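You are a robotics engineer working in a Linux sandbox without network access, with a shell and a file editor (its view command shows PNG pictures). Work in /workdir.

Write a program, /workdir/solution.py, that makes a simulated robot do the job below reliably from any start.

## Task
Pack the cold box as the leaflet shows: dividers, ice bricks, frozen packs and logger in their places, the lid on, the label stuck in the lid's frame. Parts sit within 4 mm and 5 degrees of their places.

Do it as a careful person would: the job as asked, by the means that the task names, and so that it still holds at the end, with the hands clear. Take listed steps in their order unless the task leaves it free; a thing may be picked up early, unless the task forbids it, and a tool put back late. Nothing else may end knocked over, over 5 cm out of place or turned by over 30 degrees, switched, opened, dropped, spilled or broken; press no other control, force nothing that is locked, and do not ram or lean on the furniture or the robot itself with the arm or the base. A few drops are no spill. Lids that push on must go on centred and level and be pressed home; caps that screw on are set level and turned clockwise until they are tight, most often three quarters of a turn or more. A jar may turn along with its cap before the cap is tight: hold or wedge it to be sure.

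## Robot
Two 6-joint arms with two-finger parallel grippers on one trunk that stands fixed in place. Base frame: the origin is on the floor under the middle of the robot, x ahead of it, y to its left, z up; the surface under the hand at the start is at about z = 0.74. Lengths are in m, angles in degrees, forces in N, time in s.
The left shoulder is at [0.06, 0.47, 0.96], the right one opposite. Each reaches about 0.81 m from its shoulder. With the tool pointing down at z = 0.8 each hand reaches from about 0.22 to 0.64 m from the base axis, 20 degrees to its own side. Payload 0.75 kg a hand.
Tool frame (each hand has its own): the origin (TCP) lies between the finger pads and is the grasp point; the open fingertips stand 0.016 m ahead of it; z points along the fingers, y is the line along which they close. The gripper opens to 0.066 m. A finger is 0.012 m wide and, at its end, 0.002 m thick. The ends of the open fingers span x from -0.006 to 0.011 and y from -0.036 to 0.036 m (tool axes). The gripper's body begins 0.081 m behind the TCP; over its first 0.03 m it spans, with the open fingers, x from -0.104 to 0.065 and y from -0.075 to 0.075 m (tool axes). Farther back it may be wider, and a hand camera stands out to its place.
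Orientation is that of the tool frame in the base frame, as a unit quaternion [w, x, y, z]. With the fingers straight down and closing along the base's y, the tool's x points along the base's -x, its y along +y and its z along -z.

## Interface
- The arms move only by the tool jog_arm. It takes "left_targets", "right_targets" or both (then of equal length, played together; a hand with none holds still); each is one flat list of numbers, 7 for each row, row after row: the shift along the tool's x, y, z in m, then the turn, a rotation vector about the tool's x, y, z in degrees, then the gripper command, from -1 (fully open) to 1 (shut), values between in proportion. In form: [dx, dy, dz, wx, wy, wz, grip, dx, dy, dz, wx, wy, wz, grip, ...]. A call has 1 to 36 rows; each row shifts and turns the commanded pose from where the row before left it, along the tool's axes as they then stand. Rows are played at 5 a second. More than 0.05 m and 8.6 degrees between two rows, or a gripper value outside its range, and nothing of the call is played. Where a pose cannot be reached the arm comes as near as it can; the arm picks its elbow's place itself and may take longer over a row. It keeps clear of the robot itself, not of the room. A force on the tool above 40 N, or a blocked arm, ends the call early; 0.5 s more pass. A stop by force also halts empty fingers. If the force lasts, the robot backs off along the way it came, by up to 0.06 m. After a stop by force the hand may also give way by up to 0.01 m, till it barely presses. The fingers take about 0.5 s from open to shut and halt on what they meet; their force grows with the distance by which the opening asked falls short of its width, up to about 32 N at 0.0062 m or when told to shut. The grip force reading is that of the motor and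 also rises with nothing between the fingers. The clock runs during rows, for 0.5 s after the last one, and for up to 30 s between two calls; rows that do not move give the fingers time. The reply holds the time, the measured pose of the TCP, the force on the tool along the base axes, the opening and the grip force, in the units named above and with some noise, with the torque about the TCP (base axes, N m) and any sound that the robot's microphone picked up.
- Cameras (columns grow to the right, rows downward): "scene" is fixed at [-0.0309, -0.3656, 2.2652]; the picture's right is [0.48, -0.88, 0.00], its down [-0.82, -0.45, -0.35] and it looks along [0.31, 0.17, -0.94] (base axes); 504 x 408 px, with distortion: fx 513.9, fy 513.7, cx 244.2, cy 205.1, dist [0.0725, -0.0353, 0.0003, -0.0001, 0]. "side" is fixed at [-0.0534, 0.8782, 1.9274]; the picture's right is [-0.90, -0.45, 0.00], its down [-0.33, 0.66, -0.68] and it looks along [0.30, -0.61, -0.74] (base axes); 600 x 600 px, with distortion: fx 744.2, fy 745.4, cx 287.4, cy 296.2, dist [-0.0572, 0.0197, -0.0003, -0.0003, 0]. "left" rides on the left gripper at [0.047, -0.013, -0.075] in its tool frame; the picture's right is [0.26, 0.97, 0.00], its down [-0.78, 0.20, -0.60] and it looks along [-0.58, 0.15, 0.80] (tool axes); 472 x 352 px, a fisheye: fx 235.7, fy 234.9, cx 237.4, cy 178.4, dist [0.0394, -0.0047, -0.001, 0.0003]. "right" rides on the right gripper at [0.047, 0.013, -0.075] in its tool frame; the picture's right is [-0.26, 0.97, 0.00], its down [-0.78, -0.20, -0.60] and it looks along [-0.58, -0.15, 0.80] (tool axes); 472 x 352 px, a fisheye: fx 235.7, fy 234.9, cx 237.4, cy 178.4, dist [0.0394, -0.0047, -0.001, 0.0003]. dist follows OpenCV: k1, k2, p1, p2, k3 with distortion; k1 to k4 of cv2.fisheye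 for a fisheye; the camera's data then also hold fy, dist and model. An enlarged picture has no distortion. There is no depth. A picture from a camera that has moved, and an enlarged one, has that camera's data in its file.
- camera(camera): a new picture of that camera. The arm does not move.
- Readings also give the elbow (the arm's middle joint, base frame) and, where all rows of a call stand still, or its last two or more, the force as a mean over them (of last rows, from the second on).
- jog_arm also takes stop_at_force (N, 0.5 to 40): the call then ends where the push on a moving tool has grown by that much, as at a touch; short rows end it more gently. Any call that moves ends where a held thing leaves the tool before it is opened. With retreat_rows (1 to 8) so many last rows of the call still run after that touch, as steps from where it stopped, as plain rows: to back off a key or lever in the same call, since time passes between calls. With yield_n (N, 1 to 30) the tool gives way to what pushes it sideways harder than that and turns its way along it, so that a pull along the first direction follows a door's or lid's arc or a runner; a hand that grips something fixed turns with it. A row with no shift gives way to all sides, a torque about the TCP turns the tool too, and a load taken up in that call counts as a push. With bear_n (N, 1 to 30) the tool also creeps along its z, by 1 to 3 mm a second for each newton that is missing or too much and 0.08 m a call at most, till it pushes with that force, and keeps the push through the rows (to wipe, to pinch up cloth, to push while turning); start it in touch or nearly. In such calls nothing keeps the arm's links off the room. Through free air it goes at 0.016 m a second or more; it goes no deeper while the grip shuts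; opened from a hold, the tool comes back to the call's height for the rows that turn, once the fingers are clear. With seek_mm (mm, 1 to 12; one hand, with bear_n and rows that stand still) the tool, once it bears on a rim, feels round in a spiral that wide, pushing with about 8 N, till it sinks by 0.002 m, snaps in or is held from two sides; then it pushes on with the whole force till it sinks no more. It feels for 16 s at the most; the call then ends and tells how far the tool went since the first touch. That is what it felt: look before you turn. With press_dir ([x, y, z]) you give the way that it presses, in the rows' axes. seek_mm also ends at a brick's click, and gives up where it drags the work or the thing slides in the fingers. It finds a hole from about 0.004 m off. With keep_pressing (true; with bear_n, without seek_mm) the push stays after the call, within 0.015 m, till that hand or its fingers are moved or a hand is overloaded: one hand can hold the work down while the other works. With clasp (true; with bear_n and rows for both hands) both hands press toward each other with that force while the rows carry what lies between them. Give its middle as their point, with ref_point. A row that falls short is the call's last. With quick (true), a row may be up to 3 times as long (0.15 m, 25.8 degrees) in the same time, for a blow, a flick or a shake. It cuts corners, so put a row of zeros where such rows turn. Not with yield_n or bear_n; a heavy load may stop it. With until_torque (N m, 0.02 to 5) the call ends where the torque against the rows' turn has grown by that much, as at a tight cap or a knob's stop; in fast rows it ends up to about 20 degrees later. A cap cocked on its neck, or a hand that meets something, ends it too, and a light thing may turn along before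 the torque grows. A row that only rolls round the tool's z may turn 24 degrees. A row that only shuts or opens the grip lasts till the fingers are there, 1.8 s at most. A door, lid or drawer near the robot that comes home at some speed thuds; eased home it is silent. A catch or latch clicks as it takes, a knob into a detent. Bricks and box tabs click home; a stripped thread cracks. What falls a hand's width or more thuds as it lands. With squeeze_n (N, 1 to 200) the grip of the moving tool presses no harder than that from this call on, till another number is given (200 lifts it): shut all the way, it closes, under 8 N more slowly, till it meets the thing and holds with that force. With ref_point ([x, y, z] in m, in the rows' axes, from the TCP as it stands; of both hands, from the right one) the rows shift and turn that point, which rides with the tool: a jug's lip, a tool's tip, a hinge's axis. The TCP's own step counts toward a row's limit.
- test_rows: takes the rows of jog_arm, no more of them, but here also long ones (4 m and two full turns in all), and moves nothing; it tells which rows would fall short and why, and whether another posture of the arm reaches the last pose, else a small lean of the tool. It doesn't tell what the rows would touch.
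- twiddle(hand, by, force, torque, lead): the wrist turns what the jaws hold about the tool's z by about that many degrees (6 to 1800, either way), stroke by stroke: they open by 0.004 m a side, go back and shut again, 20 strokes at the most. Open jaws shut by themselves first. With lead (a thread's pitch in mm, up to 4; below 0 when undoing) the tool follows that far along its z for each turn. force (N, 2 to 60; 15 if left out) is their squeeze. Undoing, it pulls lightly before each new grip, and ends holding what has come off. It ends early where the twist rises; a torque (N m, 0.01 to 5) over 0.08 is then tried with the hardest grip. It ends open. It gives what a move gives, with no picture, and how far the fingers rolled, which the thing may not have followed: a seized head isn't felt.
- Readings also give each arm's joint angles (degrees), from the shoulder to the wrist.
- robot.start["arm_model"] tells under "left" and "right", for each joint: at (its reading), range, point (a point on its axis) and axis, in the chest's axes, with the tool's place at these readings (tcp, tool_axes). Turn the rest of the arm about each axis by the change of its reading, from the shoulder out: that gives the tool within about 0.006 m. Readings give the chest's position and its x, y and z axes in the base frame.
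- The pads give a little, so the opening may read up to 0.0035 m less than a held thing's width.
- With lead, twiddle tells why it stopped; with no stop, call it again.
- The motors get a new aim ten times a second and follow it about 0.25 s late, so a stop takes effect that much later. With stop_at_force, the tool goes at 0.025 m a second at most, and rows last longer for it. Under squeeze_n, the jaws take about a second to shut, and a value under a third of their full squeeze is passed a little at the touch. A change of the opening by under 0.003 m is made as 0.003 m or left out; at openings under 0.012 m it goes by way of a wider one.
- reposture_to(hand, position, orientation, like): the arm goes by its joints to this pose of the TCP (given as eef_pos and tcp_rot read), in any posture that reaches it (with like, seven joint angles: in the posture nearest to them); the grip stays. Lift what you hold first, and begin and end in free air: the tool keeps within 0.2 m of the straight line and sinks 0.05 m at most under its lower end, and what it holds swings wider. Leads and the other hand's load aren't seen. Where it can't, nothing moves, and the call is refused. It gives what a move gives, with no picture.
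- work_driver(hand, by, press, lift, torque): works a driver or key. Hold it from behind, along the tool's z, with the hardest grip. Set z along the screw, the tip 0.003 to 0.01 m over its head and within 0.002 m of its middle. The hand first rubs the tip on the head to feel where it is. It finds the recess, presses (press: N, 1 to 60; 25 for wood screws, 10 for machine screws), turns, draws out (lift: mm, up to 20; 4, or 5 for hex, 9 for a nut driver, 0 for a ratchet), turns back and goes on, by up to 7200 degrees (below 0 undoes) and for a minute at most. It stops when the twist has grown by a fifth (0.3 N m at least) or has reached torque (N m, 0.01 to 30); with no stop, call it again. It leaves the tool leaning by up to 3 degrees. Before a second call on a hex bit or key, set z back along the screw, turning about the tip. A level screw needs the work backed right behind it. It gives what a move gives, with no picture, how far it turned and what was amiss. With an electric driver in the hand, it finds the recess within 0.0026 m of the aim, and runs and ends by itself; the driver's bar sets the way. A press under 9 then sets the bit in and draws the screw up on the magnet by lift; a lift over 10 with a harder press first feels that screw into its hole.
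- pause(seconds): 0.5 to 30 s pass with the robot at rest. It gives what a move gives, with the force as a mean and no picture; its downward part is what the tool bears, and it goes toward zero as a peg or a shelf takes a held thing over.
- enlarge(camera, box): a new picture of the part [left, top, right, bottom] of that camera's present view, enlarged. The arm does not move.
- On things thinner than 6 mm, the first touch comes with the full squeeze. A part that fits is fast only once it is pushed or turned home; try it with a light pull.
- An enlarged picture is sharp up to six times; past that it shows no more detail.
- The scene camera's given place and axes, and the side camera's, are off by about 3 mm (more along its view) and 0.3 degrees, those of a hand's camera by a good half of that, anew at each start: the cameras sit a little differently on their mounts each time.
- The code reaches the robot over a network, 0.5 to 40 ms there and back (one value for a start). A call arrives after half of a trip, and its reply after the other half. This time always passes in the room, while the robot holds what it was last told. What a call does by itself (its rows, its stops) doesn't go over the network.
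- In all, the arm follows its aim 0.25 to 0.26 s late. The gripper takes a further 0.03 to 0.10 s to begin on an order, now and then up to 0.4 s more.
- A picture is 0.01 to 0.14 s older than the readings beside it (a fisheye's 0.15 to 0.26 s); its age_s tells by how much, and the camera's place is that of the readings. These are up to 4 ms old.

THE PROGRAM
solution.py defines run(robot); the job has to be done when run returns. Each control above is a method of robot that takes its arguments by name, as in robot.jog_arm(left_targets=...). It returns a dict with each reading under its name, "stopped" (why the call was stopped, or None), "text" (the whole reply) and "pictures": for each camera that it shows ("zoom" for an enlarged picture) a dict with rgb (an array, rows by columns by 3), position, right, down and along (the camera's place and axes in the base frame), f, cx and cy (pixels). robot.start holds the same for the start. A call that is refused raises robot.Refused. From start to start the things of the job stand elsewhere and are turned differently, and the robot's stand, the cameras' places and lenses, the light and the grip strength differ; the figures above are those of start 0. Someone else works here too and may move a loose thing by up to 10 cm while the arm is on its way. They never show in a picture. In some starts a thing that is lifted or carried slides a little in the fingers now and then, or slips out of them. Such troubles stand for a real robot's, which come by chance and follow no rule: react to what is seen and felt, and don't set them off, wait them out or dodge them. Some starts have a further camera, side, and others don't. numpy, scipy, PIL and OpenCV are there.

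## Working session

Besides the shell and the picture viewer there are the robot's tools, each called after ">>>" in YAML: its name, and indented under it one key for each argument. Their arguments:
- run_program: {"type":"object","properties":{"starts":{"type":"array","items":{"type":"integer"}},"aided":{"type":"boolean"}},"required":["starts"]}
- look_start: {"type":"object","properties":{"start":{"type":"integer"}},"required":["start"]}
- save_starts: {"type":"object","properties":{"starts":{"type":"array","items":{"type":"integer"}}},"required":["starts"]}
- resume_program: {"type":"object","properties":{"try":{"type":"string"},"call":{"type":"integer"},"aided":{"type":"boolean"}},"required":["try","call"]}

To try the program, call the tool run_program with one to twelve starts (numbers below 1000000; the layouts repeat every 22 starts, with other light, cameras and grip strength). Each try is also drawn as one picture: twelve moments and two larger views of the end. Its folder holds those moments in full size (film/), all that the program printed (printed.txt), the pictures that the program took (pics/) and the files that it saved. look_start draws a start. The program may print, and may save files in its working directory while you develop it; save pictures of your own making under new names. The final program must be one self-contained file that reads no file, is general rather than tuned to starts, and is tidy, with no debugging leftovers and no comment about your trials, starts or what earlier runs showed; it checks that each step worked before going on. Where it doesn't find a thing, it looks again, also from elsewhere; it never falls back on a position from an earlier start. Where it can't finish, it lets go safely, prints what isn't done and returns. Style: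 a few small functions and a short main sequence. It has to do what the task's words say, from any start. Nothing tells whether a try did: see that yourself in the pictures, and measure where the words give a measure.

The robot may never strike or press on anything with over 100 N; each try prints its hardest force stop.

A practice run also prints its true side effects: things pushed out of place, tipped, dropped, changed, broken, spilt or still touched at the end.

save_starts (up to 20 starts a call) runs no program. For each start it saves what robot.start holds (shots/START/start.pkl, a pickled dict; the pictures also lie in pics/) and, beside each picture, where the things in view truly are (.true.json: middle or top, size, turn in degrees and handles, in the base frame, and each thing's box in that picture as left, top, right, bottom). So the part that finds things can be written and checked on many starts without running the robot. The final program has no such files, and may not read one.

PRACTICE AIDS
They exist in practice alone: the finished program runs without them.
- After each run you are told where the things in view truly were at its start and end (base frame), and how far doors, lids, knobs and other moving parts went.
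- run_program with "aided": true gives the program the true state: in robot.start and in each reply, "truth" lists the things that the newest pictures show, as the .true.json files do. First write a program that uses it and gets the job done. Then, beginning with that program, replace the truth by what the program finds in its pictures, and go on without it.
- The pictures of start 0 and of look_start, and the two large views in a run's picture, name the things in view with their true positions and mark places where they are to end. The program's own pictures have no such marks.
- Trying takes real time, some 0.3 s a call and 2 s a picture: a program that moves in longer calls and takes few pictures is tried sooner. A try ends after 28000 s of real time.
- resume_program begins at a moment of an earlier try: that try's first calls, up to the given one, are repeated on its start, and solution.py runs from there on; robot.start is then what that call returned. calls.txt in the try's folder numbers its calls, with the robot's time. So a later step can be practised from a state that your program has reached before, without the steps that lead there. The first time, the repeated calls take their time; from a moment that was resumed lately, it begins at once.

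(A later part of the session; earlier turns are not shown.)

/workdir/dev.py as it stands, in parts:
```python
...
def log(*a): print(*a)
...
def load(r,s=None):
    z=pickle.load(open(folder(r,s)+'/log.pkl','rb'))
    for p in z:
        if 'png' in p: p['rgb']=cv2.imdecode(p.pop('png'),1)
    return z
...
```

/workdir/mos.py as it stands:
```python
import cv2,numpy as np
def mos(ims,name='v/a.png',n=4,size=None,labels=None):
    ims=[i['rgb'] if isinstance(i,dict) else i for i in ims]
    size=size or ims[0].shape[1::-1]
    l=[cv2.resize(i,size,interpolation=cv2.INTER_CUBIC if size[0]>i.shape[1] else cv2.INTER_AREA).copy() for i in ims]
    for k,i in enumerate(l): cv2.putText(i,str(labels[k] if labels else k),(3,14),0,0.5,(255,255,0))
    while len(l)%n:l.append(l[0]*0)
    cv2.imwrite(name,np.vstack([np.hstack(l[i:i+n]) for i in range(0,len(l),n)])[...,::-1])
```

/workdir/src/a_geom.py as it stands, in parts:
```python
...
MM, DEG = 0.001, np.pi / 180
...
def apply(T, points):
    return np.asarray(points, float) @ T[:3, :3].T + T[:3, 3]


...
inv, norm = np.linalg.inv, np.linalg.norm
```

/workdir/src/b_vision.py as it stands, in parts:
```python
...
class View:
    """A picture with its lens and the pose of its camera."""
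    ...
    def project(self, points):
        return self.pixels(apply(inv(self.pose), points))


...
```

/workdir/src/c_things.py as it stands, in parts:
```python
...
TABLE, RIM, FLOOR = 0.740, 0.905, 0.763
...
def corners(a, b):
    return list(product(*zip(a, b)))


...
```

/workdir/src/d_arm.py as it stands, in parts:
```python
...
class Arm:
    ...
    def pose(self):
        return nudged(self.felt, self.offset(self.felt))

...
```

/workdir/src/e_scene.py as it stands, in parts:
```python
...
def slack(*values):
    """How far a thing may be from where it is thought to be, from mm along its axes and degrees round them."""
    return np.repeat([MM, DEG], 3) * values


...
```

>>> run_program:
  starts: [100,101,102,103,104,105,106,107,108,109,110]

```text
start 100: the program ran to its end; ended at 971 s after 450 calls; force stops 0; side effects: none; picture: runs/055_start100/film.png
truly, at the start (base frame, m): card divider middle [0.374, -0.281, 0.799], turned -88.0 degrees; card divider middle [0.376, -0.321, 0.799], turned -88.0 degrees; card divider middle [0.378, -0.361, 0.799], turned -88.0 degrees; card divider middle [0.379, -0.401, 0.799], turned -88.0 degrees; card divider middle [0.381, -0.441, 0.799], turned -88.0 degrees; card divider middle [0.383, -0.481, 0.799], turned -88.0 degrees; ice brick middle [0.629, 0.315, 0.805], turned -104.0 degrees; ice brick middle [0.616, 0.258, 0.805], turned -104.0 degrees; ice brick middle [0.602, 0.202, 0.805], turned -104.0 degrees; frozen portion pack middle [0.379, 0.404, 0.808], turned -96.0 degrees; frozen portion pack middle [0.368, 0.34, 0.808], turned -96.0 degrees; frozen portion pack middle [0.358, 0.277, 0.808], turned -96.0 degrees; frozen portion pack middle [0.347, 0.214, 0.808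], turned -96.0 degrees; temperature logger middle [0.516, -0.309, 0.782], turned -85.0 degrees; cold box lid middle [0.651, -0.015, 0.765], turned -90.0 degrees; shipping label middle [0.56, -0.428, 0.815], turned -89.0 degrees
truly, at the end (base frame, m): card divider middle [0.411, 0.092, 0.818], turned -90.0 degrees; card divider middle [0.411, 0.056, 0.818], turned -90.0 degrees; card divider middle [0.411, 0.017, 0.818], turned -90.0 degrees; card divider middle [0.411, -0.05, 0.818], turned -90.0 degrees; card divider middle [0.412, -0.09, 0.818], turned -90.0 degrees; card divider middle [0.411, -0.013, 0.818], turned -90.0 degrees; ice brick middle [0.415, 0.108, 0.824], turned -90.0 degrees; ice brick middle [0.415, 0.001, 0.824], turned -90.0 degrees; ice brick middle [0.415, -0.103, 0.824], turned -90.0 degrees; frozen portion pack middle [0.411, 0.075, 0.827], turned -90.0 degrees; frozen portion pack middle [0.41, 0.037, 0.827], turned -90.0 degrees; frozen portion pack middle [0.412, -0.032, 0.827], turned -90.0 degrees; frozen portion pack middle [0.414, -0.067, 0.827], turned -89.0 degrees; temperature logger middle [0.411, -0.135, 0.845], turned -90.0 degrees; cold box lid middle [0.412, -0.017, 0.92], turned -90.0 degrees; shipping label middle [0.411, -0.016, 0.925], turned -90.0 degrees
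The box is packed.

start 101: the program ran to its end; ended at 1070 s after 486 calls; force stops 0; side effects: none; picture: runs/055_start101/film.png
truly, at the start (base frame, m): card divider middle [0.44, -0.244, 0.799], turned -105.0 degrees; card divider middle [0.429, -0.283, 0.799], turned -105.0 degrees; card divider middle [0.419, -0.322, 0.799], turned -105.0 degrees; card divider middle [0.409, -0.36, 0.799], turned -105.0 degrees; card divider middle [0.399, -0.399, 0.799], turned -105.0 degrees; card divider middle [0.388, -0.438, 0.799], turned -105.0 degrees; ice brick middle [0.602, 0.365, 0.805], turned -104.0 degrees; ice brick middle [0.588, 0.309, 0.805], turned -104.0 degrees; ice brick middle [0.574, 0.253, 0.805], turned -104.0 degrees; frozen portion pack middle [0.378, 0.401, 0.808], turned -87.0 degrees; frozen portion pack middle [0.377, 0.337, 0.808], turned -87.0 degrees; frozen portion pack middle [0.377, 0.273, 0.808], turned -87.0 degrees; frozen portion pack middle [0.376, 0.209, 0.808], turned -87.0 degrees; temperature logger middle [0.571, -0.231, 0.782], turned -78.0 degrees; cold box lid middle [0.656, 0.02, 0.765], turned -91.0 degrees; shipping label middle [0.611, -0.358, 0.815], turned -81.0 degrees
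truly, at the end (base frame, m): card divider middle [0.411, -0.012, 0.818], turned -90.0 degrees; card divider middle [0.41, 0.018, 0.818], turned -90.0 degrees; card divider middle [0.41, 0.094, 0.818], turned -90.0 degrees; card divider middle [0.41, 0.056, 0.818], turned -90.0 degrees; card divider middle [0.41, -0.088, 0.818], turned -90.0 degrees; card divider middle [0.411, -0.05, 0.818], turned -90.0 degrees; ice brick middle [0.411, 0.11, 0.824], turned -90.0 degrees; ice brick middle [0.414, 0.002, 0.824], turned -90.0 degrees; ice brick middle [0.413, -0.102, 0.824], turned -90.0 degrees; frozen portion pack middle [0.41, 0.076, 0.827], turned -89.0 degrees; frozen portion pack middle [0.412, 0.038, 0.827], turned -89.0 degrees; frozen portion pack middle [0.412, -0.029, 0.827], turned -89.0 degrees; frozen portion pack middle [0.414, -0.069, 0.827], turned -94.0 degrees; temperature logger middle [0.411, -0.136, 0.845], turned -90.0 degrees; cold box lid middle [0.412, -0.016, 0.92], turned -90.0 degrees; shipping label middle [0.413, -0.016, 0.925], turned -90.0 degrees
Trouble: the fingers missed the lid
The box is packed.

start 102: the program ran to its end; ended at 1040 s after 483 calls; force stops 0; side effects: none; picture: runs/055_start102/film.png
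truly, at the start (base frame, m): card divider middle [0.362, -0.24, 0.799], turned -87.0 degrees; card divider middle [0.364, -0.28, 0.799], turned -87.0 degrees; card divider middle [0.366, -0.32, 0.799], turned -87.0 degrees; card divider middle [0.368, -0.36, 0.799], turned -87.0 degrees; card divider middle [0.37, -0.4, 0.799], turned -87.0 degrees; card divider middle [0.373, -0.44, 0.799], turned -87.0 degrees; ice brick middle [0.69, 0.315, 0.805], turned -129.0 degrees; ice brick middle [0.654, 0.269, 0.805], turned -129.0 degrees; ice brick middle [0.618, 0.224, 0.805], turned -129.0 degrees; frozen portion pack middle [0.408, 0.407, 0.808], turned -82.0 degrees; frozen portion pack middle [0.413, 0.343, 0.808], turned -82.0 degrees; frozen portion pack middle [0.418, 0.28, 0.808], turned -82.0 degrees; frozen portion pack middle [0.423, 0.216, 0.808], turned -82.0 degrees; temperature logger middle [0.538, -0.287, 0.782], turned -108.0 degrees; cold box lid middle [0.651, -0.015, 0.765], turned -90.0 degrees; shipping label middle [0.561, -0.426, 0.815], turned -71.0 degrees
truly, at the end (base frame, m): card divider middle [0.41, 0.094, 0.818], turned -90.0 degrees; card divider middle [0.41, 0.055, 0.818], turned -90.0 degrees; card divider middle [0.411, 0.017, 0.818], turned -90.0 degrees; card divider middle [0.41, -0.012, 0.818], turned -90.0 degrees; card divider middle [0.413, -0.089, 0.818], turned -90.0 degrees; card divider middle [0.411, -0.051, 0.818], turned -90.0 degrees; ice brick middle [0.41, -0.104, 0.824], turned -90.0 degrees; ice brick middle [0.414, 0.003, 0.824], turned -90.0 degrees; ice brick middle [0.411, 0.11, 0.824], turned -90.0 degrees; frozen portion pack middle [0.412, 0.077, 0.827], turned -86.0 degrees; frozen portion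 pack middle [0.41, 0.039, 0.827], turned -86.0 degrees; frozen portion pack middle [0.41, -0.029, 0.827], turned -86.0 degrees; frozen portion pack middle [0.412, -0.07, 0.827], turned -80.0 degrees; temperature logger middle [0.412, -0.135, 0.845], turned -91.0 degrees; cold box lid middle [0.411, -0.017, 0.92], turned -90.0 degrees; shipping label middle [0.41, -0.018, 0.925], turned -90.0 degrees
The box is packed.

start 103: the program ran to its end; ended at 999 s after 464 calls; force stops 0; side effects: none; picture: runs/055_start103/film.png
truly, at the start (base frame, m): card divider middle [0.353, -0.268, 0.799], turned -93.0 degrees; card divider middle [0.351, -0.308, 0.799], turned -93.0 degrees; card divider middle [0.349, -0.348, 0.799], turned -93.0 degrees; card divider middle [0.346, -0.388, 0.799], turned -93.0 degrees; card divider middle [0.344, -0.428, 0.799], turned -93.0 degrees; card divider middle [0.342, -0.468, 0.799], turned -93.0 degrees; ice brick middle [0.668, 0.323, 0.805], turned -107.0 degrees; ice brick middle [0.651, 0.267, 0.805], turned -107.0 degrees; ice brick middle [0.634, 0.212, 0.805], turned -107.0 degrees; frozen portion pack middle [0.395, 0.426, 0.808], turned -75.0 degrees; frozen portion pack middle [0.408, 0.363, 0.808], turned -75.0 degrees; frozen portion pack middle [0.421, 0.301, 0.808], turned -75.0 degrees; frozen portion pack middle [0.434, 0.238, 0.808], turned -75.0 degrees; temperature logger middle [0.514, -0.223, 0.782], turned -62.0 degrees; cold box lid middle [0.651, -0.015, 0.765], turned -90.0 degrees; shipping label middle [0.578, -0.376, 0.815], turned -96.0 degrees
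truly, at the end (base frame, m): card divider middle [0.411, 0.094, 0.818], turned -90.0 degrees; card divider middle [0.411, 0.055, 0.818], turned -90.0 degrees; card divider middle [0.412, 0.017, 0.818], turned -90.0 degrees; card divider middle [0.41, -0.012, 0.818], turned -90.0 degrees; card divider middle [0.412, -0.089, 0.818], turned -90.0 degrees; card divider middle [0.411, -0.052, 0.818], turned -90.0 degrees; ice brick middle [0.412, -0.102, 0.824], turned -90.0 degrees; ice brick middle [0.415, 0.109, 0.824], turned -90.0 degrees; ice brick middle [0.413, 0.004, 0.824], turned -90.0 degrees; frozen portion pack middle [0.412, 0.077, 0.827], turned -88.0 degrees; frozen portion pack middle [0.41, 0.039, 0.827], turned -88.0 degrees; frozen portion pack middle [0.412, -0.029, 0.827], turned -88.0 degrees; frozen portion pack middle [0.411, -0.069, 0.827], turned -88.0 degrees; cold box lid middle [0.412, -0.017, 0.92], turned -90.0 degrees; shipping label middle [0.413, -0.016, 0.926], turned -90.0 degrees; cold box middle [0.412, -0.016, 0.823], turned -90.0 degrees
Trouble: the fingers do not get round the logger
The box is packed.

start 104: the program ran to its end; ended at 961 s after 449 calls; force stops 0; side effects: none; picture: runs/055_start104/film.png
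truly, at the start (base frame, m): card divider middle [0.356, -0.229, 0.799], turned -80.0 degrees; card divider middle [0.363, -0.269, 0.799], turned -80.0 degrees; card divider middle [0.37, -0.308, 0.799], turned -80.0 degrees; card divider middle [0.378, -0.347, 0.799], turned -80.0 degrees; card divider middle [0.385, -0.387, 0.799], turned -80.0 degrees; card divider middle [0.392, -0.426, 0.799], turned -80.0 degrees; ice brick middle [0.643, 0.317, 0.805], turned -104.0 degrees; ice brick middle [0.629, 0.261, 0.805], turned -104.0 degrees; ice brick middle [0.614, 0.204, 0.805], turned -104.0 degrees; frozen portion pack middle [0.368, 0.442, 0.808], turned -88.0 degrees; frozen portion pack middle [0.366, 0.378, 0.808], turned -88.0 degrees; frozen portion pack middle [0.364, 0.314, 0.808], turned -88.0 degrees; frozen portion pack middle [0.362, 0.25, 0.808], turned -88.0 degrees; temperature logger middle [0.588, -0.211, 0.782], turned -96.0 degrees; cold box lid middle [0.646, -0.012, 0.765], turned -90.0 degrees; shipping label middle [0.548, -0.395, 0.815], turned -87.0 degrees
truly, at the end (base frame, m): card divider middle [0.41, 0.094, 0.818], turned -90.0 degrees; card divider middle [0.412, 0.056, 0.818], turned -90.0 degrees; card divider middle [0.411, 0.018, 0.818], turned -90.0 degrees; card divider middle [0.41, -0.088, 0.818], turned -90.0 degrees; card divider middle [0.411, -0.05, 0.818], turned -90.0 degrees; card divider middle [0.411, -0.012, 0.818], turned -90.0 degrees; ice brick middle [0.412, 0.005, 0.824], turned -90.0 degrees; ice brick middle [0.415, 0.108, 0.824], turned -90.0 degrees; ice brick middle [0.41, -0.101, 0.824], turned -90.0 degrees; frozen portion pack middle [0.409, 0.076, 0.827], turned -87.0 degrees; frozen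 portion pack middle [0.41, 0.038, 0.827], turned -87.0 degrees; frozen portion pack middle [0.41, -0.029, 0.827], turned -87.0 degrees; frozen portion pack middle [0.41, -0.07, 0.827], turned -80.0 degrees; cold box lid middle [0.411, -0.016, 0.92], turned -90.0 degrees; shipping label middle [0.41, -0.017, 0.926], turned -90.0 degrees; cold box middle [0.411, -0.015, 0.823], turned -90.0 degrees
The box is packed.

start 105: the program ran to its end; ended at 954 s after 446 calls; force stops 0; side effects: none; picture: runs/055_start105/film.png
truly, at the start (base frame, m): card divider middle [0.385, -0.267, 0.799], turned -77.0 degrees; card divider middle [0.394, -0.306, 0.799], turned -77.0 degrees; card divider middle [0.403, -0.345, 0.799], turned -77.0 degrees; card divider middle [0.412, -0.384, 0.799], turned -77.0 degrees; card divider middle [0.42, -0.423, 0.799], turned -77.0 degrees; card divider middle [0.429, -0.462, 0.799], turned -77.0 degrees; ice brick middle [0.593, 0.315, 0.805], turned -97.0 degrees; ice brick middle [0.586, 0.257, 0.805], turned -97.0 degrees; ice brick middle [0.579, 0.2, 0.805], turned -97.0 degrees; frozen portion pack middle [0.386, 0.414, 0.808], turned -94.0 degrees; frozen portion pack middle [0.378, 0.351, 0.808], turned -94.0 degrees; frozen portion pack middle [0.37, 0.287, 0.808], turned -94.0 degrees; frozen portion pack middle [0.362, 0.224, 0.808], turned -94.0 degrees; temperature logger middle [0.592, -0.231, 0.782], turned -71.0 degrees; cold box lid middle [0.651, -0.015, 0.765], turned -90.0 degrees; shipping label middle [0.612, -0.392, 0.815], turned -87.0 degrees
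truly, at the end (base frame, m): card divider middle [0.412, 0.094, 0.818], turned -90.0 degrees; card divider middle [0.412, 0.055, 0.818], turned -90.0 degrees; card divider middle [0.411, -0.088, 0.818], turned -90.0 degrees; card divider middle [0.412, -0.052, 0.818], turned -90.0 degrees; card divider middle [0.411, -0.012, 0.818], turned -90.0 degrees; card divider middle [0.411, 0.018, 0.818], turned -90.0 degrees; ice brick middle [0.414, 0.004, 0.824], turned -90.0 degrees; ice brick middle [0.413, -0.102, 0.824], turned -90.0 degrees; ice brick middle [0.414, 0.11, 0.824], turned -90.0 degrees; frozen portion pack middle [0.409, 0.077, 0.827], turned -88.0 degrees; frozen portion pack middle [0.411, 0.037, 0.827], turned -88.0 degrees; frozen portion pack middle [0.41, -0.029, 0.827], turned -88.0 degrees; frozen portion pack middle [0.414, -0.069, 0.827], turned -88.0 degrees; temperature logger middle [0.413, -0.136, 0.845], turned -90.0 degrees; cold box lid middle [0.412, -0.017, 0.92], turned -90.0 degrees; shipping label middle [0.412, -0.016, 0.925], turned -90.0 degrees
The box is packed.

start 106: the program ran to its end; ended at 959 s after 447 calls; force stops 0; side effects: none; picture: runs/055_start106/film.png
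truly, at the start (base frame, m): card divider middle [0.355, -0.22, 0.799], turned -94.0 degrees; card divider middle [0.352, -0.26, 0.799], turned -94.0 degrees; card divider middle [0.349, -0.3, 0.799], turned -94.0 degrees; card divider middle [0.346, -0.34, 0.799], turned -94.0 degrees; card divider middle [0.343, -0.38, 0.799], turned -94.0 degrees; card divider middle [0.341, -0.419, 0.799], turned -94.0 degrees; ice brick middle [0.609, 0.341, 0.805], turned -82.0 degrees; ice brick middle [0.617, 0.283, 0.805], turned -82.0 degrees; ice brick middle [0.625, 0.226, 0.805], turned -82.0 degrees; frozen portion pack middle [0.418, 0.439, 0.808], turned -99.0 degrees; frozen portion pack middle [0.404, 0.377, 0.808], turned -99.0 degrees; frozen portion pack middle [0.39, 0.314, 0.808], turned -99.0 degrees; frozen portion pack middle [0.376, 0.252, 0.808], turned -99.0 degrees; temperature logger middle [0.603, -0.202, 0.782], turned -65.0 degrees; cold box lid middle [0.645, 0.019, 0.765], turned -92.0 degrees; shipping label middle [0.549, -0.344, 0.815], turned -100.0 degrees
truly, at the end (base frame, m): card divider middle [0.41, 0.095, 0.818], turned -90.0 degrees; card divider middle [0.411, 0.057, 0.818], turned -90.0 degrees; card divider middle [0.411, 0.018, 0.818], turned -90.0 degrees; card divider middle [0.41, -0.011, 0.818], turned -90.0 degrees; card divider middle [0.412, -0.05, 0.818], turned -90.0 degrees; card divider middle [0.411, -0.088, 0.818], turned -90.0 degrees; ice brick middle [0.413, 0.109, 0.824], turned -90.0 degrees; ice brick middle [0.413, 0.002, 0.824], turned -90.0 degrees; ice brick middle [0.414, -0.102, 0.824], turned -90.0 degrees; frozen portion pack middle [0.411, 0.077, 0.827], turned -88.0 degrees; frozen portion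 pack middle [0.41, 0.04, 0.827], turned -88.0 degrees; frozen portion pack middle [0.412, -0.028, 0.827], turned -88.0 degrees; frozen portion pack middle [0.412, -0.068, 0.827], turned -88.0 degrees; temperature logger middle [0.41, -0.135, 0.845], turned -90.0 degrees; cold box lid middle [0.413, -0.016, 0.92], turned -90.0 degrees; shipping label middle [0.413, -0.016, 0.926], turned -89.0 degrees
The box is packed.

start 107: the program ran to its end; ended at 938 s after 452 calls; force stops 0; side effects: none; picture: runs/055_start107/film.png
truly, at the start (base frame, m): card divider middle [0.412, -0.216, 0.799], turned -91.0 degrees; card divider middle [0.412, -0.256, 0.799], turned -91.0 degrees; card divider middle [0.411, -0.296, 0.799], turned -91.0 degrees; card divider middle [0.411, -0.336, 0.799], turned -91.0 degrees; card divider middle [0.41, -0.376, 0.799], turned -91.0 degrees; card divider middle [0.41, -0.416, 0.799], turned -91.0 degrees; ice brick middle [0.677, 0.31, 0.805], turned -127.0 degrees; ice brick middle [0.642, 0.263, 0.805], turned -127.0 degrees; ice brick middle [0.607, 0.217, 0.805], turned -127.0 degrees; frozen portion pack middle [0.403, 0.391, 0.808], turned -89.0 degrees; frozen portion pack middle [0.4, 0.327, 0.808], turned -89.0 degrees; frozen portion pack middle [0.397, 0.263, 0.808], turned -89.0 degrees; frozen portion pack middle [0.395, 0.199, 0.808], turned -89.0 degrees; temperature logger middle [0.577, -0.209, 0.782], turned -81.0 degrees; cold box lid middle [0.651, -0.015, 0.765], turned -90.0 degrees; shipping label middle [0.572, -0.371, 0.815], turned -83.0 degrees
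truly, at the end (base frame, m): card divider middle [0.413, -0.087, 0.818], turned -90.0 degrees; card divider middle [0.412, 0.095, 0.818], turned -90.0 degrees; card divider middle [0.412, 0.057, 0.818], turned -90.0 degrees; card divider middle [0.41, 0.018, 0.818], turned -90.0 degrees; card divider middle [0.412, -0.011, 0.818], turned -90.0 degrees; card divider middle [0.41, -0.049, 0.818], turned -90.0 degrees; ice brick middle [0.409, -0.102, 0.824], turned -90.0 degrees; ice brick middle [0.414, 0.005, 0.824], turned -90.0 degrees; ice brick middle [0.414, 0.11, 0.824], turned -90.0 degrees; frozen portion pack middle [0.409, -0.065, 0.827], turned -87.0 degrees; frozen portion pack middle [0.411, -0.027, 0.827], turned -86.0 degrees; frozen portion pack middle [0.412, 0.038, 0.827], turned -84.0 degrees; frozen portion pack middle [0.412, 0.077, 0.827], turned -84.0 degrees; temperature logger middle [0.573, -0.21, 0.782], turned -84.0 degrees; cold box lid middle [0.651, -0.015, 0.765], turned -90.0 degrees; shipping label middle [0.572, -0.371, 0.815], turned -83.0 degrees
Trouble: the logger slipped out
Trouble: the logger is not on the table
Trouble: the logger is not on the table
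Trouble: the logger is not on the table
Trouble: the logger is not on the table
Not done: logger, lid, label

start 108: the program ran to its end; ended at 1031 s after 472 calls; force stops 0; side effects: none; picture: runs/055_start108/film.png
truly, at the start (base frame, m): card divider middle [0.406, -0.227, 0.799], turned -93.0 degrees; card divider middle [0.404, -0.266, 0.799], turned -93.0 degrees; card divider middle [0.402, -0.306, 0.799], turned -93.0 degrees; card divider middle [0.401, -0.346, 0.799], turned -93.0 degrees; card divider middle [0.399, -0.386, 0.799], turned -93.0 degrees; card divider middle [0.397, -0.426, 0.799], turned -93.0 degrees; ice brick middle [0.604, 0.326, 0.805], turned -77.0 degrees; ice brick middle [0.618, 0.269, 0.805], turned -77.0 degrees; ice brick middle [0.631, 0.213, 0.805], turned -77.0 degrees; frozen portion pack middle [0.399, 0.416, 0.808], turned -87.0 degrees; frozen portion pack middle [0.398, 0.352, 0.808], turned -87.0 degrees; frozen portion pack middle [0.397, 0.288, 0.808], turned -87.0 degrees; frozen portion pack middle [0.396, 0.224, 0.808], turned -87.0 degrees; temperature logger middle [0.631, -0.229, 0.782], turned -62.0 degrees; cold box lid middle [0.65, -0.019, 0.765], turned -93.0 degrees; shipping label middle [0.606, -0.445, 0.815], turned -55.0 degrees
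truly, at the end (base frame, m): card divider middle [0.411, -0.089, 0.818], turned -90.0 degrees; card divider middle [0.411, 0.094, 0.818], turned -90.0 degrees; card divider middle [0.41, 0.056, 0.818], turned -90.0 degrees; card divider middle [0.41, 0.018, 0.818], turned -90.0 degrees; card divider middle [0.411, -0.05, 0.818], turned -90.0 degrees; card divider middle [0.41, -0.012, 0.818], turned -90.0 degrees; ice brick middle [0.413, 0.005, 0.824], turned -90.0 degrees; ice brick middle [0.409, 0.11, 0.824], turned -90.0 degrees; ice brick middle [0.412, -0.102, 0.824], turned -90.0 degrees; frozen portion pack middle [0.412, 0.077, 0.827], turned -87.0 degrees; frozen portion pack middle [0.41, 0.038, 0.827], turned -87.0 degrees; frozen portion pack middle [0.413, -0.031, 0.827], turned -82.0 degrees; frozen portion pack middle [0.413, -0.069, 0.827], turned -86.0 degrees; temperature logger middle [0.412, -0.134, 0.845], turned -89.0 degrees; cold box lid middle [0.411, -0.017, 0.92], turned -90.0 degrees; shipping label middle [0.411, -0.018, 0.925], turned -91.0 degrees
The box is packed.

start 109: the program ran to its end; ended at 1034 s after 489 calls; force stops 0; side effects: none; picture: runs/055_start109/film.png
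truly, at the start (base frame, m): card divider middle [0.407, -0.286, 0.799], turned -99.0 degrees; card divider middle [0.401, -0.325, 0.799], turned -99.0 degrees; card divider middle [0.395, -0.365, 0.799], turned -99.0 degrees; card divider middle [0.389, -0.405, 0.799], turned -99.0 degrees; card divider middle [0.383, -0.444, 0.799], turned -99.0 degrees; card divider middle [0.377, -0.484, 0.799], turned -99.0 degrees; ice brick middle [0.585, 0.305, 0.805], turned -98.0 degrees; ice brick middle [0.577, 0.248, 0.805], turned -98.0 degrees; ice brick middle [0.569, 0.191, 0.805], turned -98.0 degrees; frozen portion pack middle [0.395, 0.442, 0.808], turned -87.0 degrees; frozen portion pack middle [0.394, 0.378, 0.808], turned -87.0 degrees; frozen portion pack middle [0.393, 0.314, 0.808], turned -87.0 degrees; frozen portion pack middle [0.392, 0.25, 0.808], turned -87.0 degrees; temperature logger middle [0.555, -0.31, 0.782], turned -100.0 degrees; cold box lid middle [0.651, -0.015, 0.765], turned -90.0 degrees; shipping label middle [0.599, -0.43, 0.815], turned -84.0 degrees
truly, at the end (base frame, m): card divider middle [0.412, 0.093, 0.818], turned -90.0 degrees; card divider middle [0.411, 0.056, 0.818], turned -90.0 degrees; card divider middle [0.41, 0.017, 0.818], turned -90.0 degrees; card divider middle [0.413, -0.05, 0.818], turned -90.0 degrees; card divider middle [0.412, -0.088, 0.818], turned -90.0 degrees; card divider middle [0.41, -0.013, 0.818], turned -90.0 degrees; ice brick middle [0.412, 0.11, 0.824], turned -90.0 degrees; ice brick middle [0.412, 0.003, 0.824], turned -90.0 degrees; ice brick middle [0.409, -0.101, 0.824], turned -90.0 degrees; frozen portion pack middle [0.41, 0.077, 0.827], turned -85.0 degrees; frozen portion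 pack middle [0.412, 0.038, 0.827], turned -85.0 degrees; frozen portion pack middle [0.411, -0.031, 0.827], turned -86.0 degrees; frozen portion pack middle [0.411, -0.07, 0.827], turned -86.0 degrees; temperature logger middle [0.412, -0.136, 0.845], turned -90.0 degrees; cold box lid middle [0.413, -0.017, 0.92], turned -90.0 degrees; shipping label middle [0.413, -0.018, 0.925], turned -89.0 degrees
The box is packed.

start 110: the program ran to its end; ended at 980 s after 459 calls; force stops 0; side effects: none; picture: runs/055_start110/film.png
truly, at the start (base frame, m): card divider middle [0.36, -0.284, 0.799], turned -84.0 degrees; card divider middle [0.364, -0.324, 0.799], turned -84.0 degrees; card divider middle [0.368, -0.364, 0.799], turned -84.0 degrees; card divider middle [0.373, -0.403, 0.799], turned -84.0 degrees; card divider middle [0.377, -0.443, 0.799], turned -84.0 degrees; card divider middle [0.381, -0.483, 0.799], turned -84.0 degrees; ice brick middle [0.571, 0.321, 0.805], turned -86.0 degrees; ice brick middle [0.575, 0.263, 0.805], turned -86.0 degrees; ice brick middle [0.579, 0.205, 0.805], turned -86.0 degrees; frozen portion pack middle [0.345, 0.434, 0.808], turned -69.0 degrees; frozen portion pack middle [0.364, 0.373, 0.808], turned -69.0 degrees; frozen portion pack middle [0.383, 0.311, 0.808], turned -69.0 degrees; frozen portion pack middle [0.402, 0.25, 0.808], turned -69.0 degrees; temperature logger middle [0.597, -0.278, 0.782], turned -83.0 degrees; cold box lid middle [0.655, -0.019, 0.765], turned -86.0 degrees; shipping label middle [0.566, -0.388, 0.815], turned -84.0 degrees
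truly, at the end (base frame, m): card divider middle [0.412, 0.094, 0.818], turned -90.0 degrees; card divider middle [0.412, 0.056, 0.818], turned -90.0 degrees; card divider middle [0.412, 0.018, 0.818], turned -90.0 degrees; card divider middle [0.412, -0.051, 0.818], turned -90.0 degrees; card divider middle [0.411, -0.088, 0.818], turned -90.0 degrees; card divider middle [0.411, -0.012, 0.818], turned -90.0 degrees; ice brick middle [0.413, 0.11, 0.824], turned -90.0 degrees; ice brick middle [0.409, -0.103, 0.824], turned -90.0 degrees; ice brick middle [0.413, 0.002, 0.824], turned -90.0 degrees; frozen portion pack middle [0.409, 0.077, 0.827], turned -86.0 degrees; frozen portion pack middle [0.412, 0.038, 0.827], turned -78.0 degrees; frozen portion pack middle [0.411, -0.031, 0.827], turned -78.0 degrees; frozen portion pack middle [0.41, -0.068, 0.827], turned -87.0 degrees; temperature logger middle [0.411, -0.135, 0.845], turned -90.0 degrees; cold box lid middle [0.412, -0.016, 0.92], turned -90.0 degrees; shipping label middle [0.413, -0.017, 0.925], turned -90.0 degrees
The box is packed.
```

```bash
cd /workdir && tail -32 runs/055_start107/calls.txt | cut -c1-150; ls runs/055_start107/pics | tail -30; cat dev.py
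```

```text
421 890.3 s jog_arm
422 891.2 s jog_arm
423 892.5 s jog_arm
424 893.4 s jog_arm
425 897.8 s jog_arm
426 897.8 s enlarge
427 897.9 s enlarge
428 902.4 s jog_arm
429 902.4 s camera
430 903.8 s jog_arm
431 904.8 s jog_arm
432 906.1 s jog_arm
433 907.0 s jog_arm
434 911.3 s jog_arm
435 911.3 s enlarge
436 911.5 s enlarge
437 915.9 s jog_arm
438 916.0 s camera
439 917.4 s jog_arm
440 918.3 s jog_arm
441 919.6 s jog_arm
442 920.5 s jog_arm
443 924.9 s jog_arm
444 924.9 s enlarge
445 925.0 s enlarge
446 929.4 s jog_arm
447 929.4 s camera
448 930.9 s jog_arm
449 931.8 s jog_arm
450 933.1 s jog_arm
451 934.0 s jog_arm
452 938.3 s jog_arm
450_left.json
450_left.png
453_left.json
453_left.png
455_right.json
455_right.png
467_zoom.json
467_zoom.png
468_zoom.json
468_zoom.png
470_right.json
470_right.png
476_zoom.json
476_zoom.png
477_zoom.json
477_zoom.png
479_right.json
479_right.png
485_zoom.json
485_zoom.png
486_zoom.json
486_zoom.png
488_right.json
488_right.png
494_zoom.json
494_zoom.png
495_zoom.json
495_zoom.png
497_right.json
497_right.png
import glob,pickle,json,time,sys,os
from mos import mos
for f in sorted(glob.glob('/workdir/src/*.py')): exec(compile(open(f).read(),f,'exec'))
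np.set_printoptions(precision=3,suppress=True,linewidth=220)
U=np.array([MM]*3+[DEG]*3)
def draw(v,k=2,marks=None):
    im=cv2.resize(v.data['rgb'] if hasattr(v,'log') else v,None,fx=k,fy=k,interpolation=cv2.INTER_CUBIC).copy()
    for px,f in (marks if marks is not None else getattr(v,'marks',[])[-1:]):
        for p,g in zip(px,f): cv2.circle(im,tuple(np.round(((np.clip(p,-99,9999)+0.5)*k-0.5)*16).astype(int).tolist()),14,(0,255,0) if g else (255,0,0),-1,cv2.LINE_AA,4)
    return im
def log(*a): print(*a)
def folder(r,s=None): return sorted(glob.glob(f'/workdir/runs/{r:03d}_*' if s is None else f'/workdir/runs/{r:03d}_start{s}'))[0]
def load(r,s=None):
    z=pickle.load(open(folder(r,s)+'/log.pkl','rb'))
    for p in z:
        if 'png' in p: p['rgb']=cv2.imdecode(p.pop('png'),1)
    return z
def startof(r): return int(sorted(glob.glob(f'/workdir/runs/{r:03d}_*'))[0].split('start')[1].split('_')[0])
def true0(s,n): return [t for t in json.load(open(f'/workdir/shots/{s%22}/pics/000_scene.true.json'))['things'] if n in t['name']]
class Fake:
    def __init__(s,n): s.start=pickle.load(open(f'/workdir/shots/{n}/start.pkl','rb'))
def note(*a,**k): pass
def show(r,s,idx,name='v/a.png',n=4,size=(472,352),marks=True):
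    z=load(r,s);idx=[i for i in idx if i<len(z)]
    mos([draw(z[i]['rgb'],2,z[i].get('marks',[]) if marks else []) for i in idx],name,n=n,size=size,labels=[f"{i} {z[i]['cam'][0]} {z[i]['tag']}" for i in idx])
```

```bash
cd /workdir && python - <<'E'
from dev import *
d='runs/055_start107/pics/'
ims=[cv2.imread(d+n+'.png')[...,::-1] for n in ('467_zoom','468_zoom','470_right')]
ms=[]
for im in ims:
    l=np.log(cv2.GaussianBlur(im.astype(np.float32),(0,0),0.6)+10)@(1,0,-1)
    print(np.median(l), l.max())
    ms.append(np.dstack([np.uint8(np.clip(l*120,0,255))]*2+[np.uint8(l>0.8)*255]))
mos(ims+ms,'v/a.png',n=3,size=(472,352),labels=list('abcdef'))
E
```

```text
0.04857468605041504 1.2729878425598145
0.04289674758911133 1.5505726337432861
0.07006311416625977 1.4659883975982666
```

View /workdir/v/a.png

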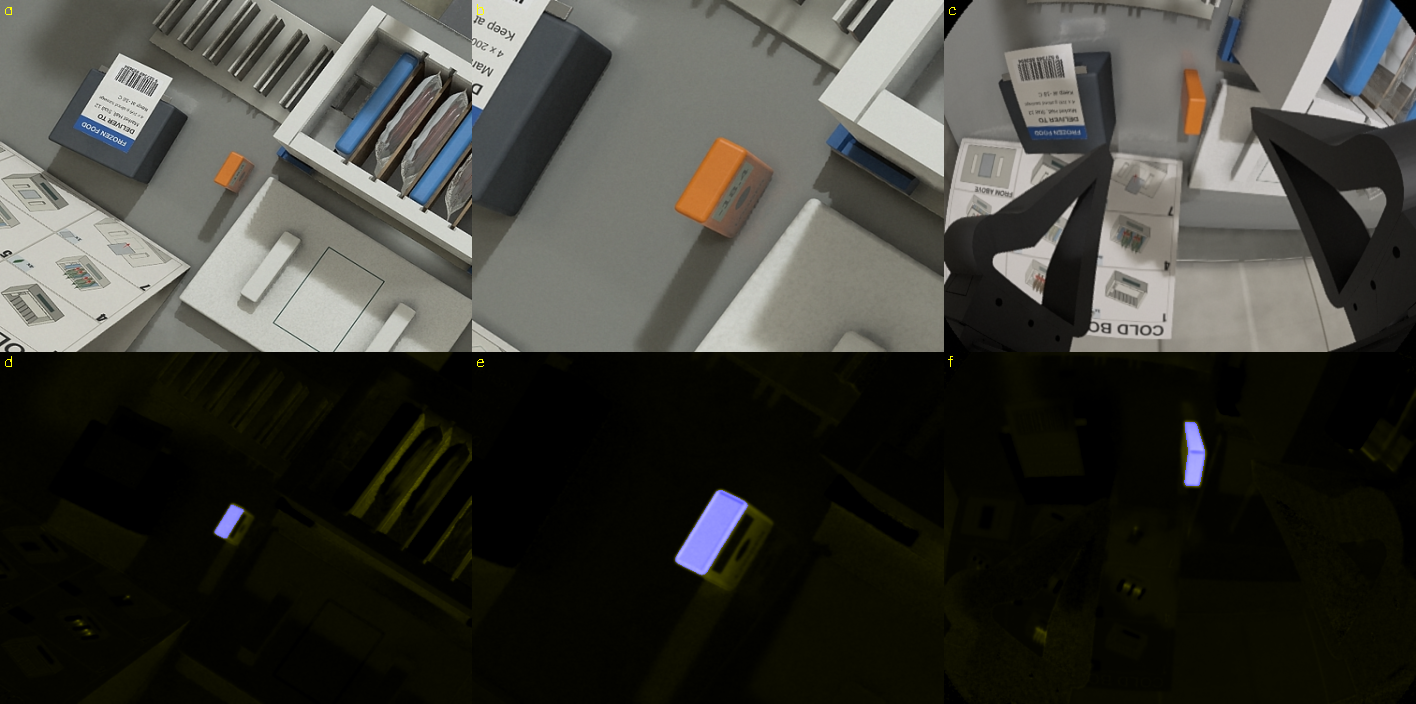

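```bash
cd /workdir && grep -l "blob" runs/*/log.txt | tr '\n' ' '; cat > t17.py <<'E'
from dev import *
import subprocess
def pic(d,n):
    j=json.load(open(d+n+'.json')); j['rgb']=cv2.imread(d+n+'.png')[...,::-1].copy(); return j
cases=[]
d='runs/055_start107/pics/'
cases.append(('107',[pic(d,n) for n in ('467_zoom','468_zoom','470_right')],dict(centre=[0.573,-0.21,0.782],tilt=0,yaw=-84)))
for f in subprocess.getoutput('grep -l blob runs/*/log.txt').split():
    z=pickle.load(open(f.replace('log.txt','log.pkl'),'rb'))
    idx=[i for i,p in enumerate(z) if p['tag']=='fallen']
    for i in idx:
        if z[i].get('model')=='fisheye' and i-2 in idx and i-1 in idx and z[i-1].get('model')!='fisheye' and z[i-2].get('model')!='fisheye':
            ps=[dict(z[k],rgb=cv2.imdecode(z[k]['png'],1)) for k in (i-2,i-1,i)]
            t=[t for t in ps[1]['truth'] or [] if 'logger' in t['name']]
            if t: cases.append((f[5:17]+str(i),ps,t[0]))
pickle.dump(cases,open('cases17.pkl','wb'))
print(len(cases))
half=np.array([0.023, 0.009, 0.0425]); ways = np.transpose([(np.cos(a), np.sin(a)) for a in np.arange(0, 360, 10) * DEG])
for name,ps,t in cases:
    out=[]
    for low in (None,0.45,0.35,0.25):
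        best, shapes = np.r_[np.array(t['centre'][:2])+0.02, TABLE + 0.02, 0, 0, 0], []
        def misfit(unknowns):
            points = apply(pose(*unknowns), corners(MM - half, half - MM))
            widths = [((view.project(points) @ ways).max(0) - extent) * pixel for view, _, extent, pixel in shapes[-2:]]
            return np.r_[np.ravel(widths), points[:, 2].min() - MM - TABLE] / MM
        for p in ps:
            view=View(p)
            if 'pose' in p: view.pose=p['pose']
            w=np.nan_to_num(view.log @ (1, 0, -1))
            orange=np.uint8(w>0.8)
            patch=max(cv2.findContours(orange, cv2.RETR_EXTERNAL, cv2.CHAIN_APPROX_SIMPLE)[0], key=cv2.contourArea)[:,0]
            if low:
                lab=cv2.connectedComponents(np.uint8(w>min(np.median(w)+low,0.8)))[1]
                patch=np.argwhere(lab==lab[patch[0,1],patch[0,0]])[:,::-1]
            extent=(patch@ways).max(0)+(0.5 if not low else -0.3)
            shapes.append((view, None, extent, norm(view.pose[:3, 3] - best[:3]) / view.data["f"]))
            starts = [np.r_[best[:3], turn] for turn in Rotation.random(12, 0).as_rotvec()]
            best = min((least_squares(misfit, start, x_scale=slack(1, 1, 1, 2, 2, 2), max_nfev=30) for start in starts), key=lambda found: found.cost).x
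        out.append(f"rms {np.sqrt(np.mean(misfit(best)**2)):.1f} d {norm(best[:3]-t['centre'])/MM:4.1f} tilt {np.arccos(abs(pose(*best)[2,2]))/DEG:3.0f}")
    print(f"{name:16s} med {np.median(w):.2f} tilt {t['tilt']:3d} |"," | ".join(out))
E
python t17.py
```

```text
runs/038_start53/log.txt runs/040_start60/log.txt runs/041_start60/log.txt runs/042_start60/log.txt runs/043_start60/log.txt runs/045_start60/log.txt runs/046_start60/log.txt runs/047_start70/log.txt runs/048_start70/log.txt runs/049_start70/log.txt runs/050_start60/log.txt runs/051_start70/log.txt runs/052_start70/log.txt runs/053_start78/log.txt 49
107              med 0.07 tilt   0 | rms 6.5 d 22.4 tilt   7 | rms 4.8 d 21.0 tilt   5 | rms 3.9 d 21.0 tilt   4 | rms 3.4 d 20.8 tilt   4
038_start53/6    med 0.03 tilt  88 | rms 1.3 d  4.6 tilt  79 | rms 1.0 d  5.8 tilt  80 | rms 0.9 d  6.2 tilt  81 | rms 0.7 d  6.9 tilt  85
038_start53/15   med 0.04 tilt  90 | rms 1.1 d  3.9 tilt  85 | rms 0.9 d  4.3 tilt  87 | rms 0.7 d  4.8 tilt  90 | rms 0.6 d  4.3 tilt  90
040_start60/3    med 0.20 tilt  90 | rms 0.5 d  2.9 tilt  87 | rms 0.6 d  2.6 tilt  88 | rms 0.5 d  2.8 tilt  88 | rms 0.4 d  3.7 tilt  89
041_start60/3    med 0.20 tilt  90 | rms 0.8 d  3.4 tilt  90 | rms 0.9 d  2.8 tilt  90 | rms 0.8 d  3.3 tilt  90 | rms 0.8 d  4.2 tilt  90
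041_start60/12   med 0.20 tilt  90 | rms 0.6 d  4.1 tilt  86 | rms 0.7 d  3.4 tilt  88 | rms 0.6 d  3.7 tilt  88 | rms 0.5 d  4.7 tilt  88
041_start60/21   med 0.20 tilt  90 | rms 0.7 d  7.0 tilt  89 | rms 0.8 d  6.2 tilt  90 | rms 0.7 d  3.2 tilt  88 | rms 0.6 d  5.7 tilt  86
041_start60/30   med 0.19 tilt  90 | rms 2.0 d  8.5 tilt  76 | rms 2.1 d  8.6 tilt  76 | rms 2.1 d  7.8 tilt  77 | rms 2.1 d  7.0 tilt  79
042_start60/3    med 0.20 tilt  90 | rms 0.6 d  3.4 tilt  90 | rms 0.7 d  3.6 tilt  90 | rms 0.6 d  3.5 tilt  90 | rms 0.6 d  5.0 tilt  89
042_start60/15   med 0.20 tilt   0 | rms 1.2 d  3.6 tilt   2 | rms 0.7 d  3.1 tilt   1 | rms 0.7 d  3.3 tilt   1 | rms 0.6 d  3.8 tilt   0
042_start60/20   med 0.20 tilt  90 | rms 0.7 d  3.8 tilt  87 | rms 0.8 d  4.5 tilt  84 | rms 0.7 d  3.8 tilt  90 | rms 0.7 d  4.2 tilt  90
042_start60/32   med 0.20 tilt   0 | rms 1.1 d  2.4 tilt   1 | rms 1.1 d  2.6 tilt   1 | rms 1.1 d  2.6 tilt   0 | rms 1.1 d  3.0 tilt   1
043_start60/3    med 0.21 tilt  90 | rms 10.9 d 19.3 tilt  59 | rms 10.9 d 19.4 tilt  59 | rms 10.7 d 18.8 tilt  59 | rms 10.8 d 19.0 tilt  61
045_start60/3    med 0.21 tilt  90 | rms 0.6 d  5.1 tilt  85 | rms 0.7 d  3.6 tilt  85 | rms 0.7 d  3.6 tilt  86 | rms 0.6 d  3.6 tilt  88
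046_start60/3    med 0.21 tilt  90 | rms 0.8 d 13.4 tilt  70 | rms 0.9 d 13.2 tilt  68 | rms 0.8 d 12.9 tilt  70 | rms 0.9 d 12.3 tilt  72
046_start60/9    med 0.21 tilt  90 | rms 0.9 d  2.4 tilt  90 | rms 0.9 d  2.9 tilt  90 | rms 0.9 d  2.7 tilt  90 | rms 0.8 d  2.7 tilt  89
046_start60/18   med 0.21 tilt  90 | rms 1.5 d 15.2 tilt  65 | rms 1.2 d 14.1 tilt  67 | rms 1.1 d 13.6 tilt  68 | rms 0.5 d  3.4 tilt  89
047_start70/2    med 0.08 tilt  69 | rms 1.0 d  3.8 tilt  67 | rms 0.8 d  4.1 tilt  68 | rms 0.7 d  3.3 tilt  68 | rms 0.7 d  2.6 tilt  69
047_start70/8    med 0.08 tilt  90 | rms 0.9 d  2.2 tilt  90 | rms 0.8 d  2.3 tilt  90 | rms 0.8 d  2.4 tilt  90 | rms 0.9 d  5.0 tilt  87
047_start70/14   med 0.08 tilt  90 | rms 1.0 d  2.5 tilt  90 | rms 0.9 d  2.8 tilt  90 | rms 0.9 d  2.5 tilt  90 | rms 1.1 d  5.5 tilt  87
048_start70/2    med 0.08 tilt  68 | rms 1.0 d  2.7 tilt  65 | rms 0.9 d  3.2 tilt  66 | rms 0.7 d  2.4 tilt  67 | rms 0.6 d  2.3 tilt  68
048_start70/6    med 0.08 tilt  90 | rms 0.8 d  2.9 tilt  90 | rms 0.9 d  3.0 tilt  90 | rms 0.7 d  3.4 tilt  90 | rms 0.7 d  2.6 tilt  89
048_start70/10   med 0.08 tilt  90 | rms 1.1 d  2.4 tilt  90 | rms 1.0 d  2.3 tilt  90 | rms 0.9 d  0.9 tilt  90 | rms 0.7 d  1.5 tilt  90
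048_start70/14   med 0.08 tilt 180 | rms 1.0 d  2.7 tilt   2 | rms 1.0 d  2.8 tilt   1 | rms 1.0 d  2.4 tilt   1 | rms 1.0 d  2.3 tilt   0
049_start70/2    med 0.08 tilt  67 | rms 1.0 d  4.8 tilt  66 | rms 0.9 d  5.1 tilt  67 | rms 0.9 d  4.7 tilt  68 | rms 0.8 d  3.3 tilt  69
049_start70/6    med 0.08 tilt  90 | rms 0.7 d  4.4 tilt  90 | rms 0.7 d  4.4 tilt  90 | rms 0.7 d  5.2 tilt  90 | rms 0.7 d  5.2 tilt  88
049_start70/10   med 0.08 tilt  90 | rms 0.9 d  2.9 tilt  83 | rms 0.8 d  2.5 tilt  84 | rms 0.8 d  2.6 tilt  85 | rms 0.6 d  2.9 tilt  88
049_start70/14   med 0.08 tilt 180 | rms 1.3 d  5.6 tilt   0 | rms 1.3 d  5.6 tilt   0 | rms 1.3 d  5.0 tilt   0 | rms 1.3 d  4.4 tilt   1
049_start70/22   med 0.08 tilt  90 | rms 1.5 d  3.6 tilt  87 | rms 1.2 d  3.0 tilt  90 | rms 1.1 d  2.7 tilt  90 | rms 0.9 d  2.0 tilt  90
049_start70/26   med 0.08 tilt  90 | rms 0.8 d  3.6 tilt  90 | rms 0.7 d  3.3 tilt  90 | rms 0.6 d  2.9 tilt  90 | rms 0.6 d  2.3 tilt  90
049_start70/30   med 0.08 tilt 180 | rms 1.1 d  1.2 tilt   2 | rms 1.1 d  1.1 tilt   1 | rms 1.0 d  1.2 tilt   1 | rms 1.0 d  1.4 tilt   0
050_start60/2    med 0.21 tilt   0 | rms 0.8 d  4.0 tilt   2 | rms 0.8 d  3.7 tilt   1 | rms 0.7 d  4.0 tilt   1 | rms 0.7 d  4.2 tilt   0
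051_start70/2    med 0.08 tilt  67 | rms 1.1 d  5.7 tilt  66 | rms 1.0 d  5.5 tilt  71 | rms 1.0 d  5.2 tilt  71 | rms 0.9 d  4.2 tilt  71
051_start70/6    med 0.08 tilt  90 | rms 0.8 d  3.8 tilt  90 | rms 0.7 d  3.9 tilt  90 | rms 0.7 d  3.8 tilt  90 | rms 0.7 d  4.3 tilt  89
051_start70/10   med 0.08 tilt  90 | rms 1.1 d  3.3 tilt  90 | rms 1.1 d  2.8 tilt  90 | rms 1.0 d  2.7 tilt  90 | rms 1.0 d  2.1 tilt  90
051_start70/14   med 0.08 tilt  90 | rms 0.9 d  1.9 tilt  90 | rms 0.9 d  2.0 tilt  90 | rms 0.8 d  1.7 tilt  90 | rms 0.6 d  1.6 tilt  90
051_start70/23   med 0.08 tilt  90 | rms 0.8 d  1.9 tilt  90 | rms 0.7 d  1.7 tilt  90 | rms 0.6 d  1.8 tilt  90 | rms 0.5 d  2.0 tilt  90
051_start70/27   med 0.08 tilt  90 | rms 0.9 d  1.5 tilt  90 | rms 0.9 d  1.2 tilt  90 | rms 0.7 d  2.5 tilt  90 | rms 0.7 d  1.8 tilt  90
051_start70/31   med 0.08 tilt  90 | rms 0.9 d  1.4 tilt  90 | rms 0.9 d  1.5 tilt  90 | rms 0.8 d  1.4 tilt  90 | rms 0.7 d  1.7 tilt  90
051_start70/35   med 0.08 tilt  90 | rms 0.9 d  1.8 tilt  90 | rms 0.9 d  2.0 tilt  90 | rms 0.6 d  2.1 tilt  90 | rms 0.6 d  2.4 tilt  90
051_start70/44   med 0.08 tilt  90 | rms 0.9 d  3.1 tilt  90 | rms 0.9 d  1.9 tilt  90 | rms 0.9 d  2.5 tilt  90 | rms 0.8 d  1.9 tilt  90
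051_start70/48   med 0.08 tilt  90 | rms 0.8 d  3.0 tilt  90 | rms 0.8 d  2.9 tilt  90 | rms 0.6 d  2.9 tilt  90 | rms 0.5 d  2.2 tilt  90
051_start70/52   med 0.08 tilt  90 | rms 0.8 d  1.6 tilt  90 | rms 0.8 d  2.5 tilt  90 | rms 0.6 d  1.8 tilt  90 | rms 0.6 d  2.3 tilt  90
051_start70/56   med 0.08 tilt  90 | rms 0.9 d  1.2 tilt  90 | rms 0.8 d  1.1 tilt  90 | rms 0.7 d  2.4 tilt  90 | rms 0.5 d  1.6 tilt  90
052_start70/2    med 0.08 tilt  69 | rms 1.0 d  3.8 tilt  67 | rms 0.8 d  4.1 tilt  67 | rms 0.7 d  3.3 tilt  68 | rms 0.6 d  2.7 tilt  69
052_start70/6    med 0.08 tilt  90 | rms 0.8 d  1.7 tilt  90 | rms 0.8 d  2.9 tilt  90 | rms 0.7 d  1.8 tilt  90 | rms 0.6 d  2.6 tilt  89
052_start70/10   med 0.08 tilt  90 | rms 0.9 d  3.4 tilt  90 | rms 0.8 d  3.2 tilt  90 | rms 0.6 d  3.7 tilt  90 | rms 0.5 d  3.4 tilt  89
052_start70/14   med 0.08 tilt   0 | rms 1.1 d  3.6 tilt   2 | rms 1.0 d  3.9 tilt   2 | rms 0.9 d  4.1 tilt   1 | rms 0.7 d  4.6 tilt   1
053_start78/123  med 0.08 tilt   0 | rms 1.2 d  3.0 tilt   2 | rms 1.2 d  2.9 tilt   1 | rms 1.0 d  3.0 tilt   1 | rms 0.7 d  2.7 tilt   0
```

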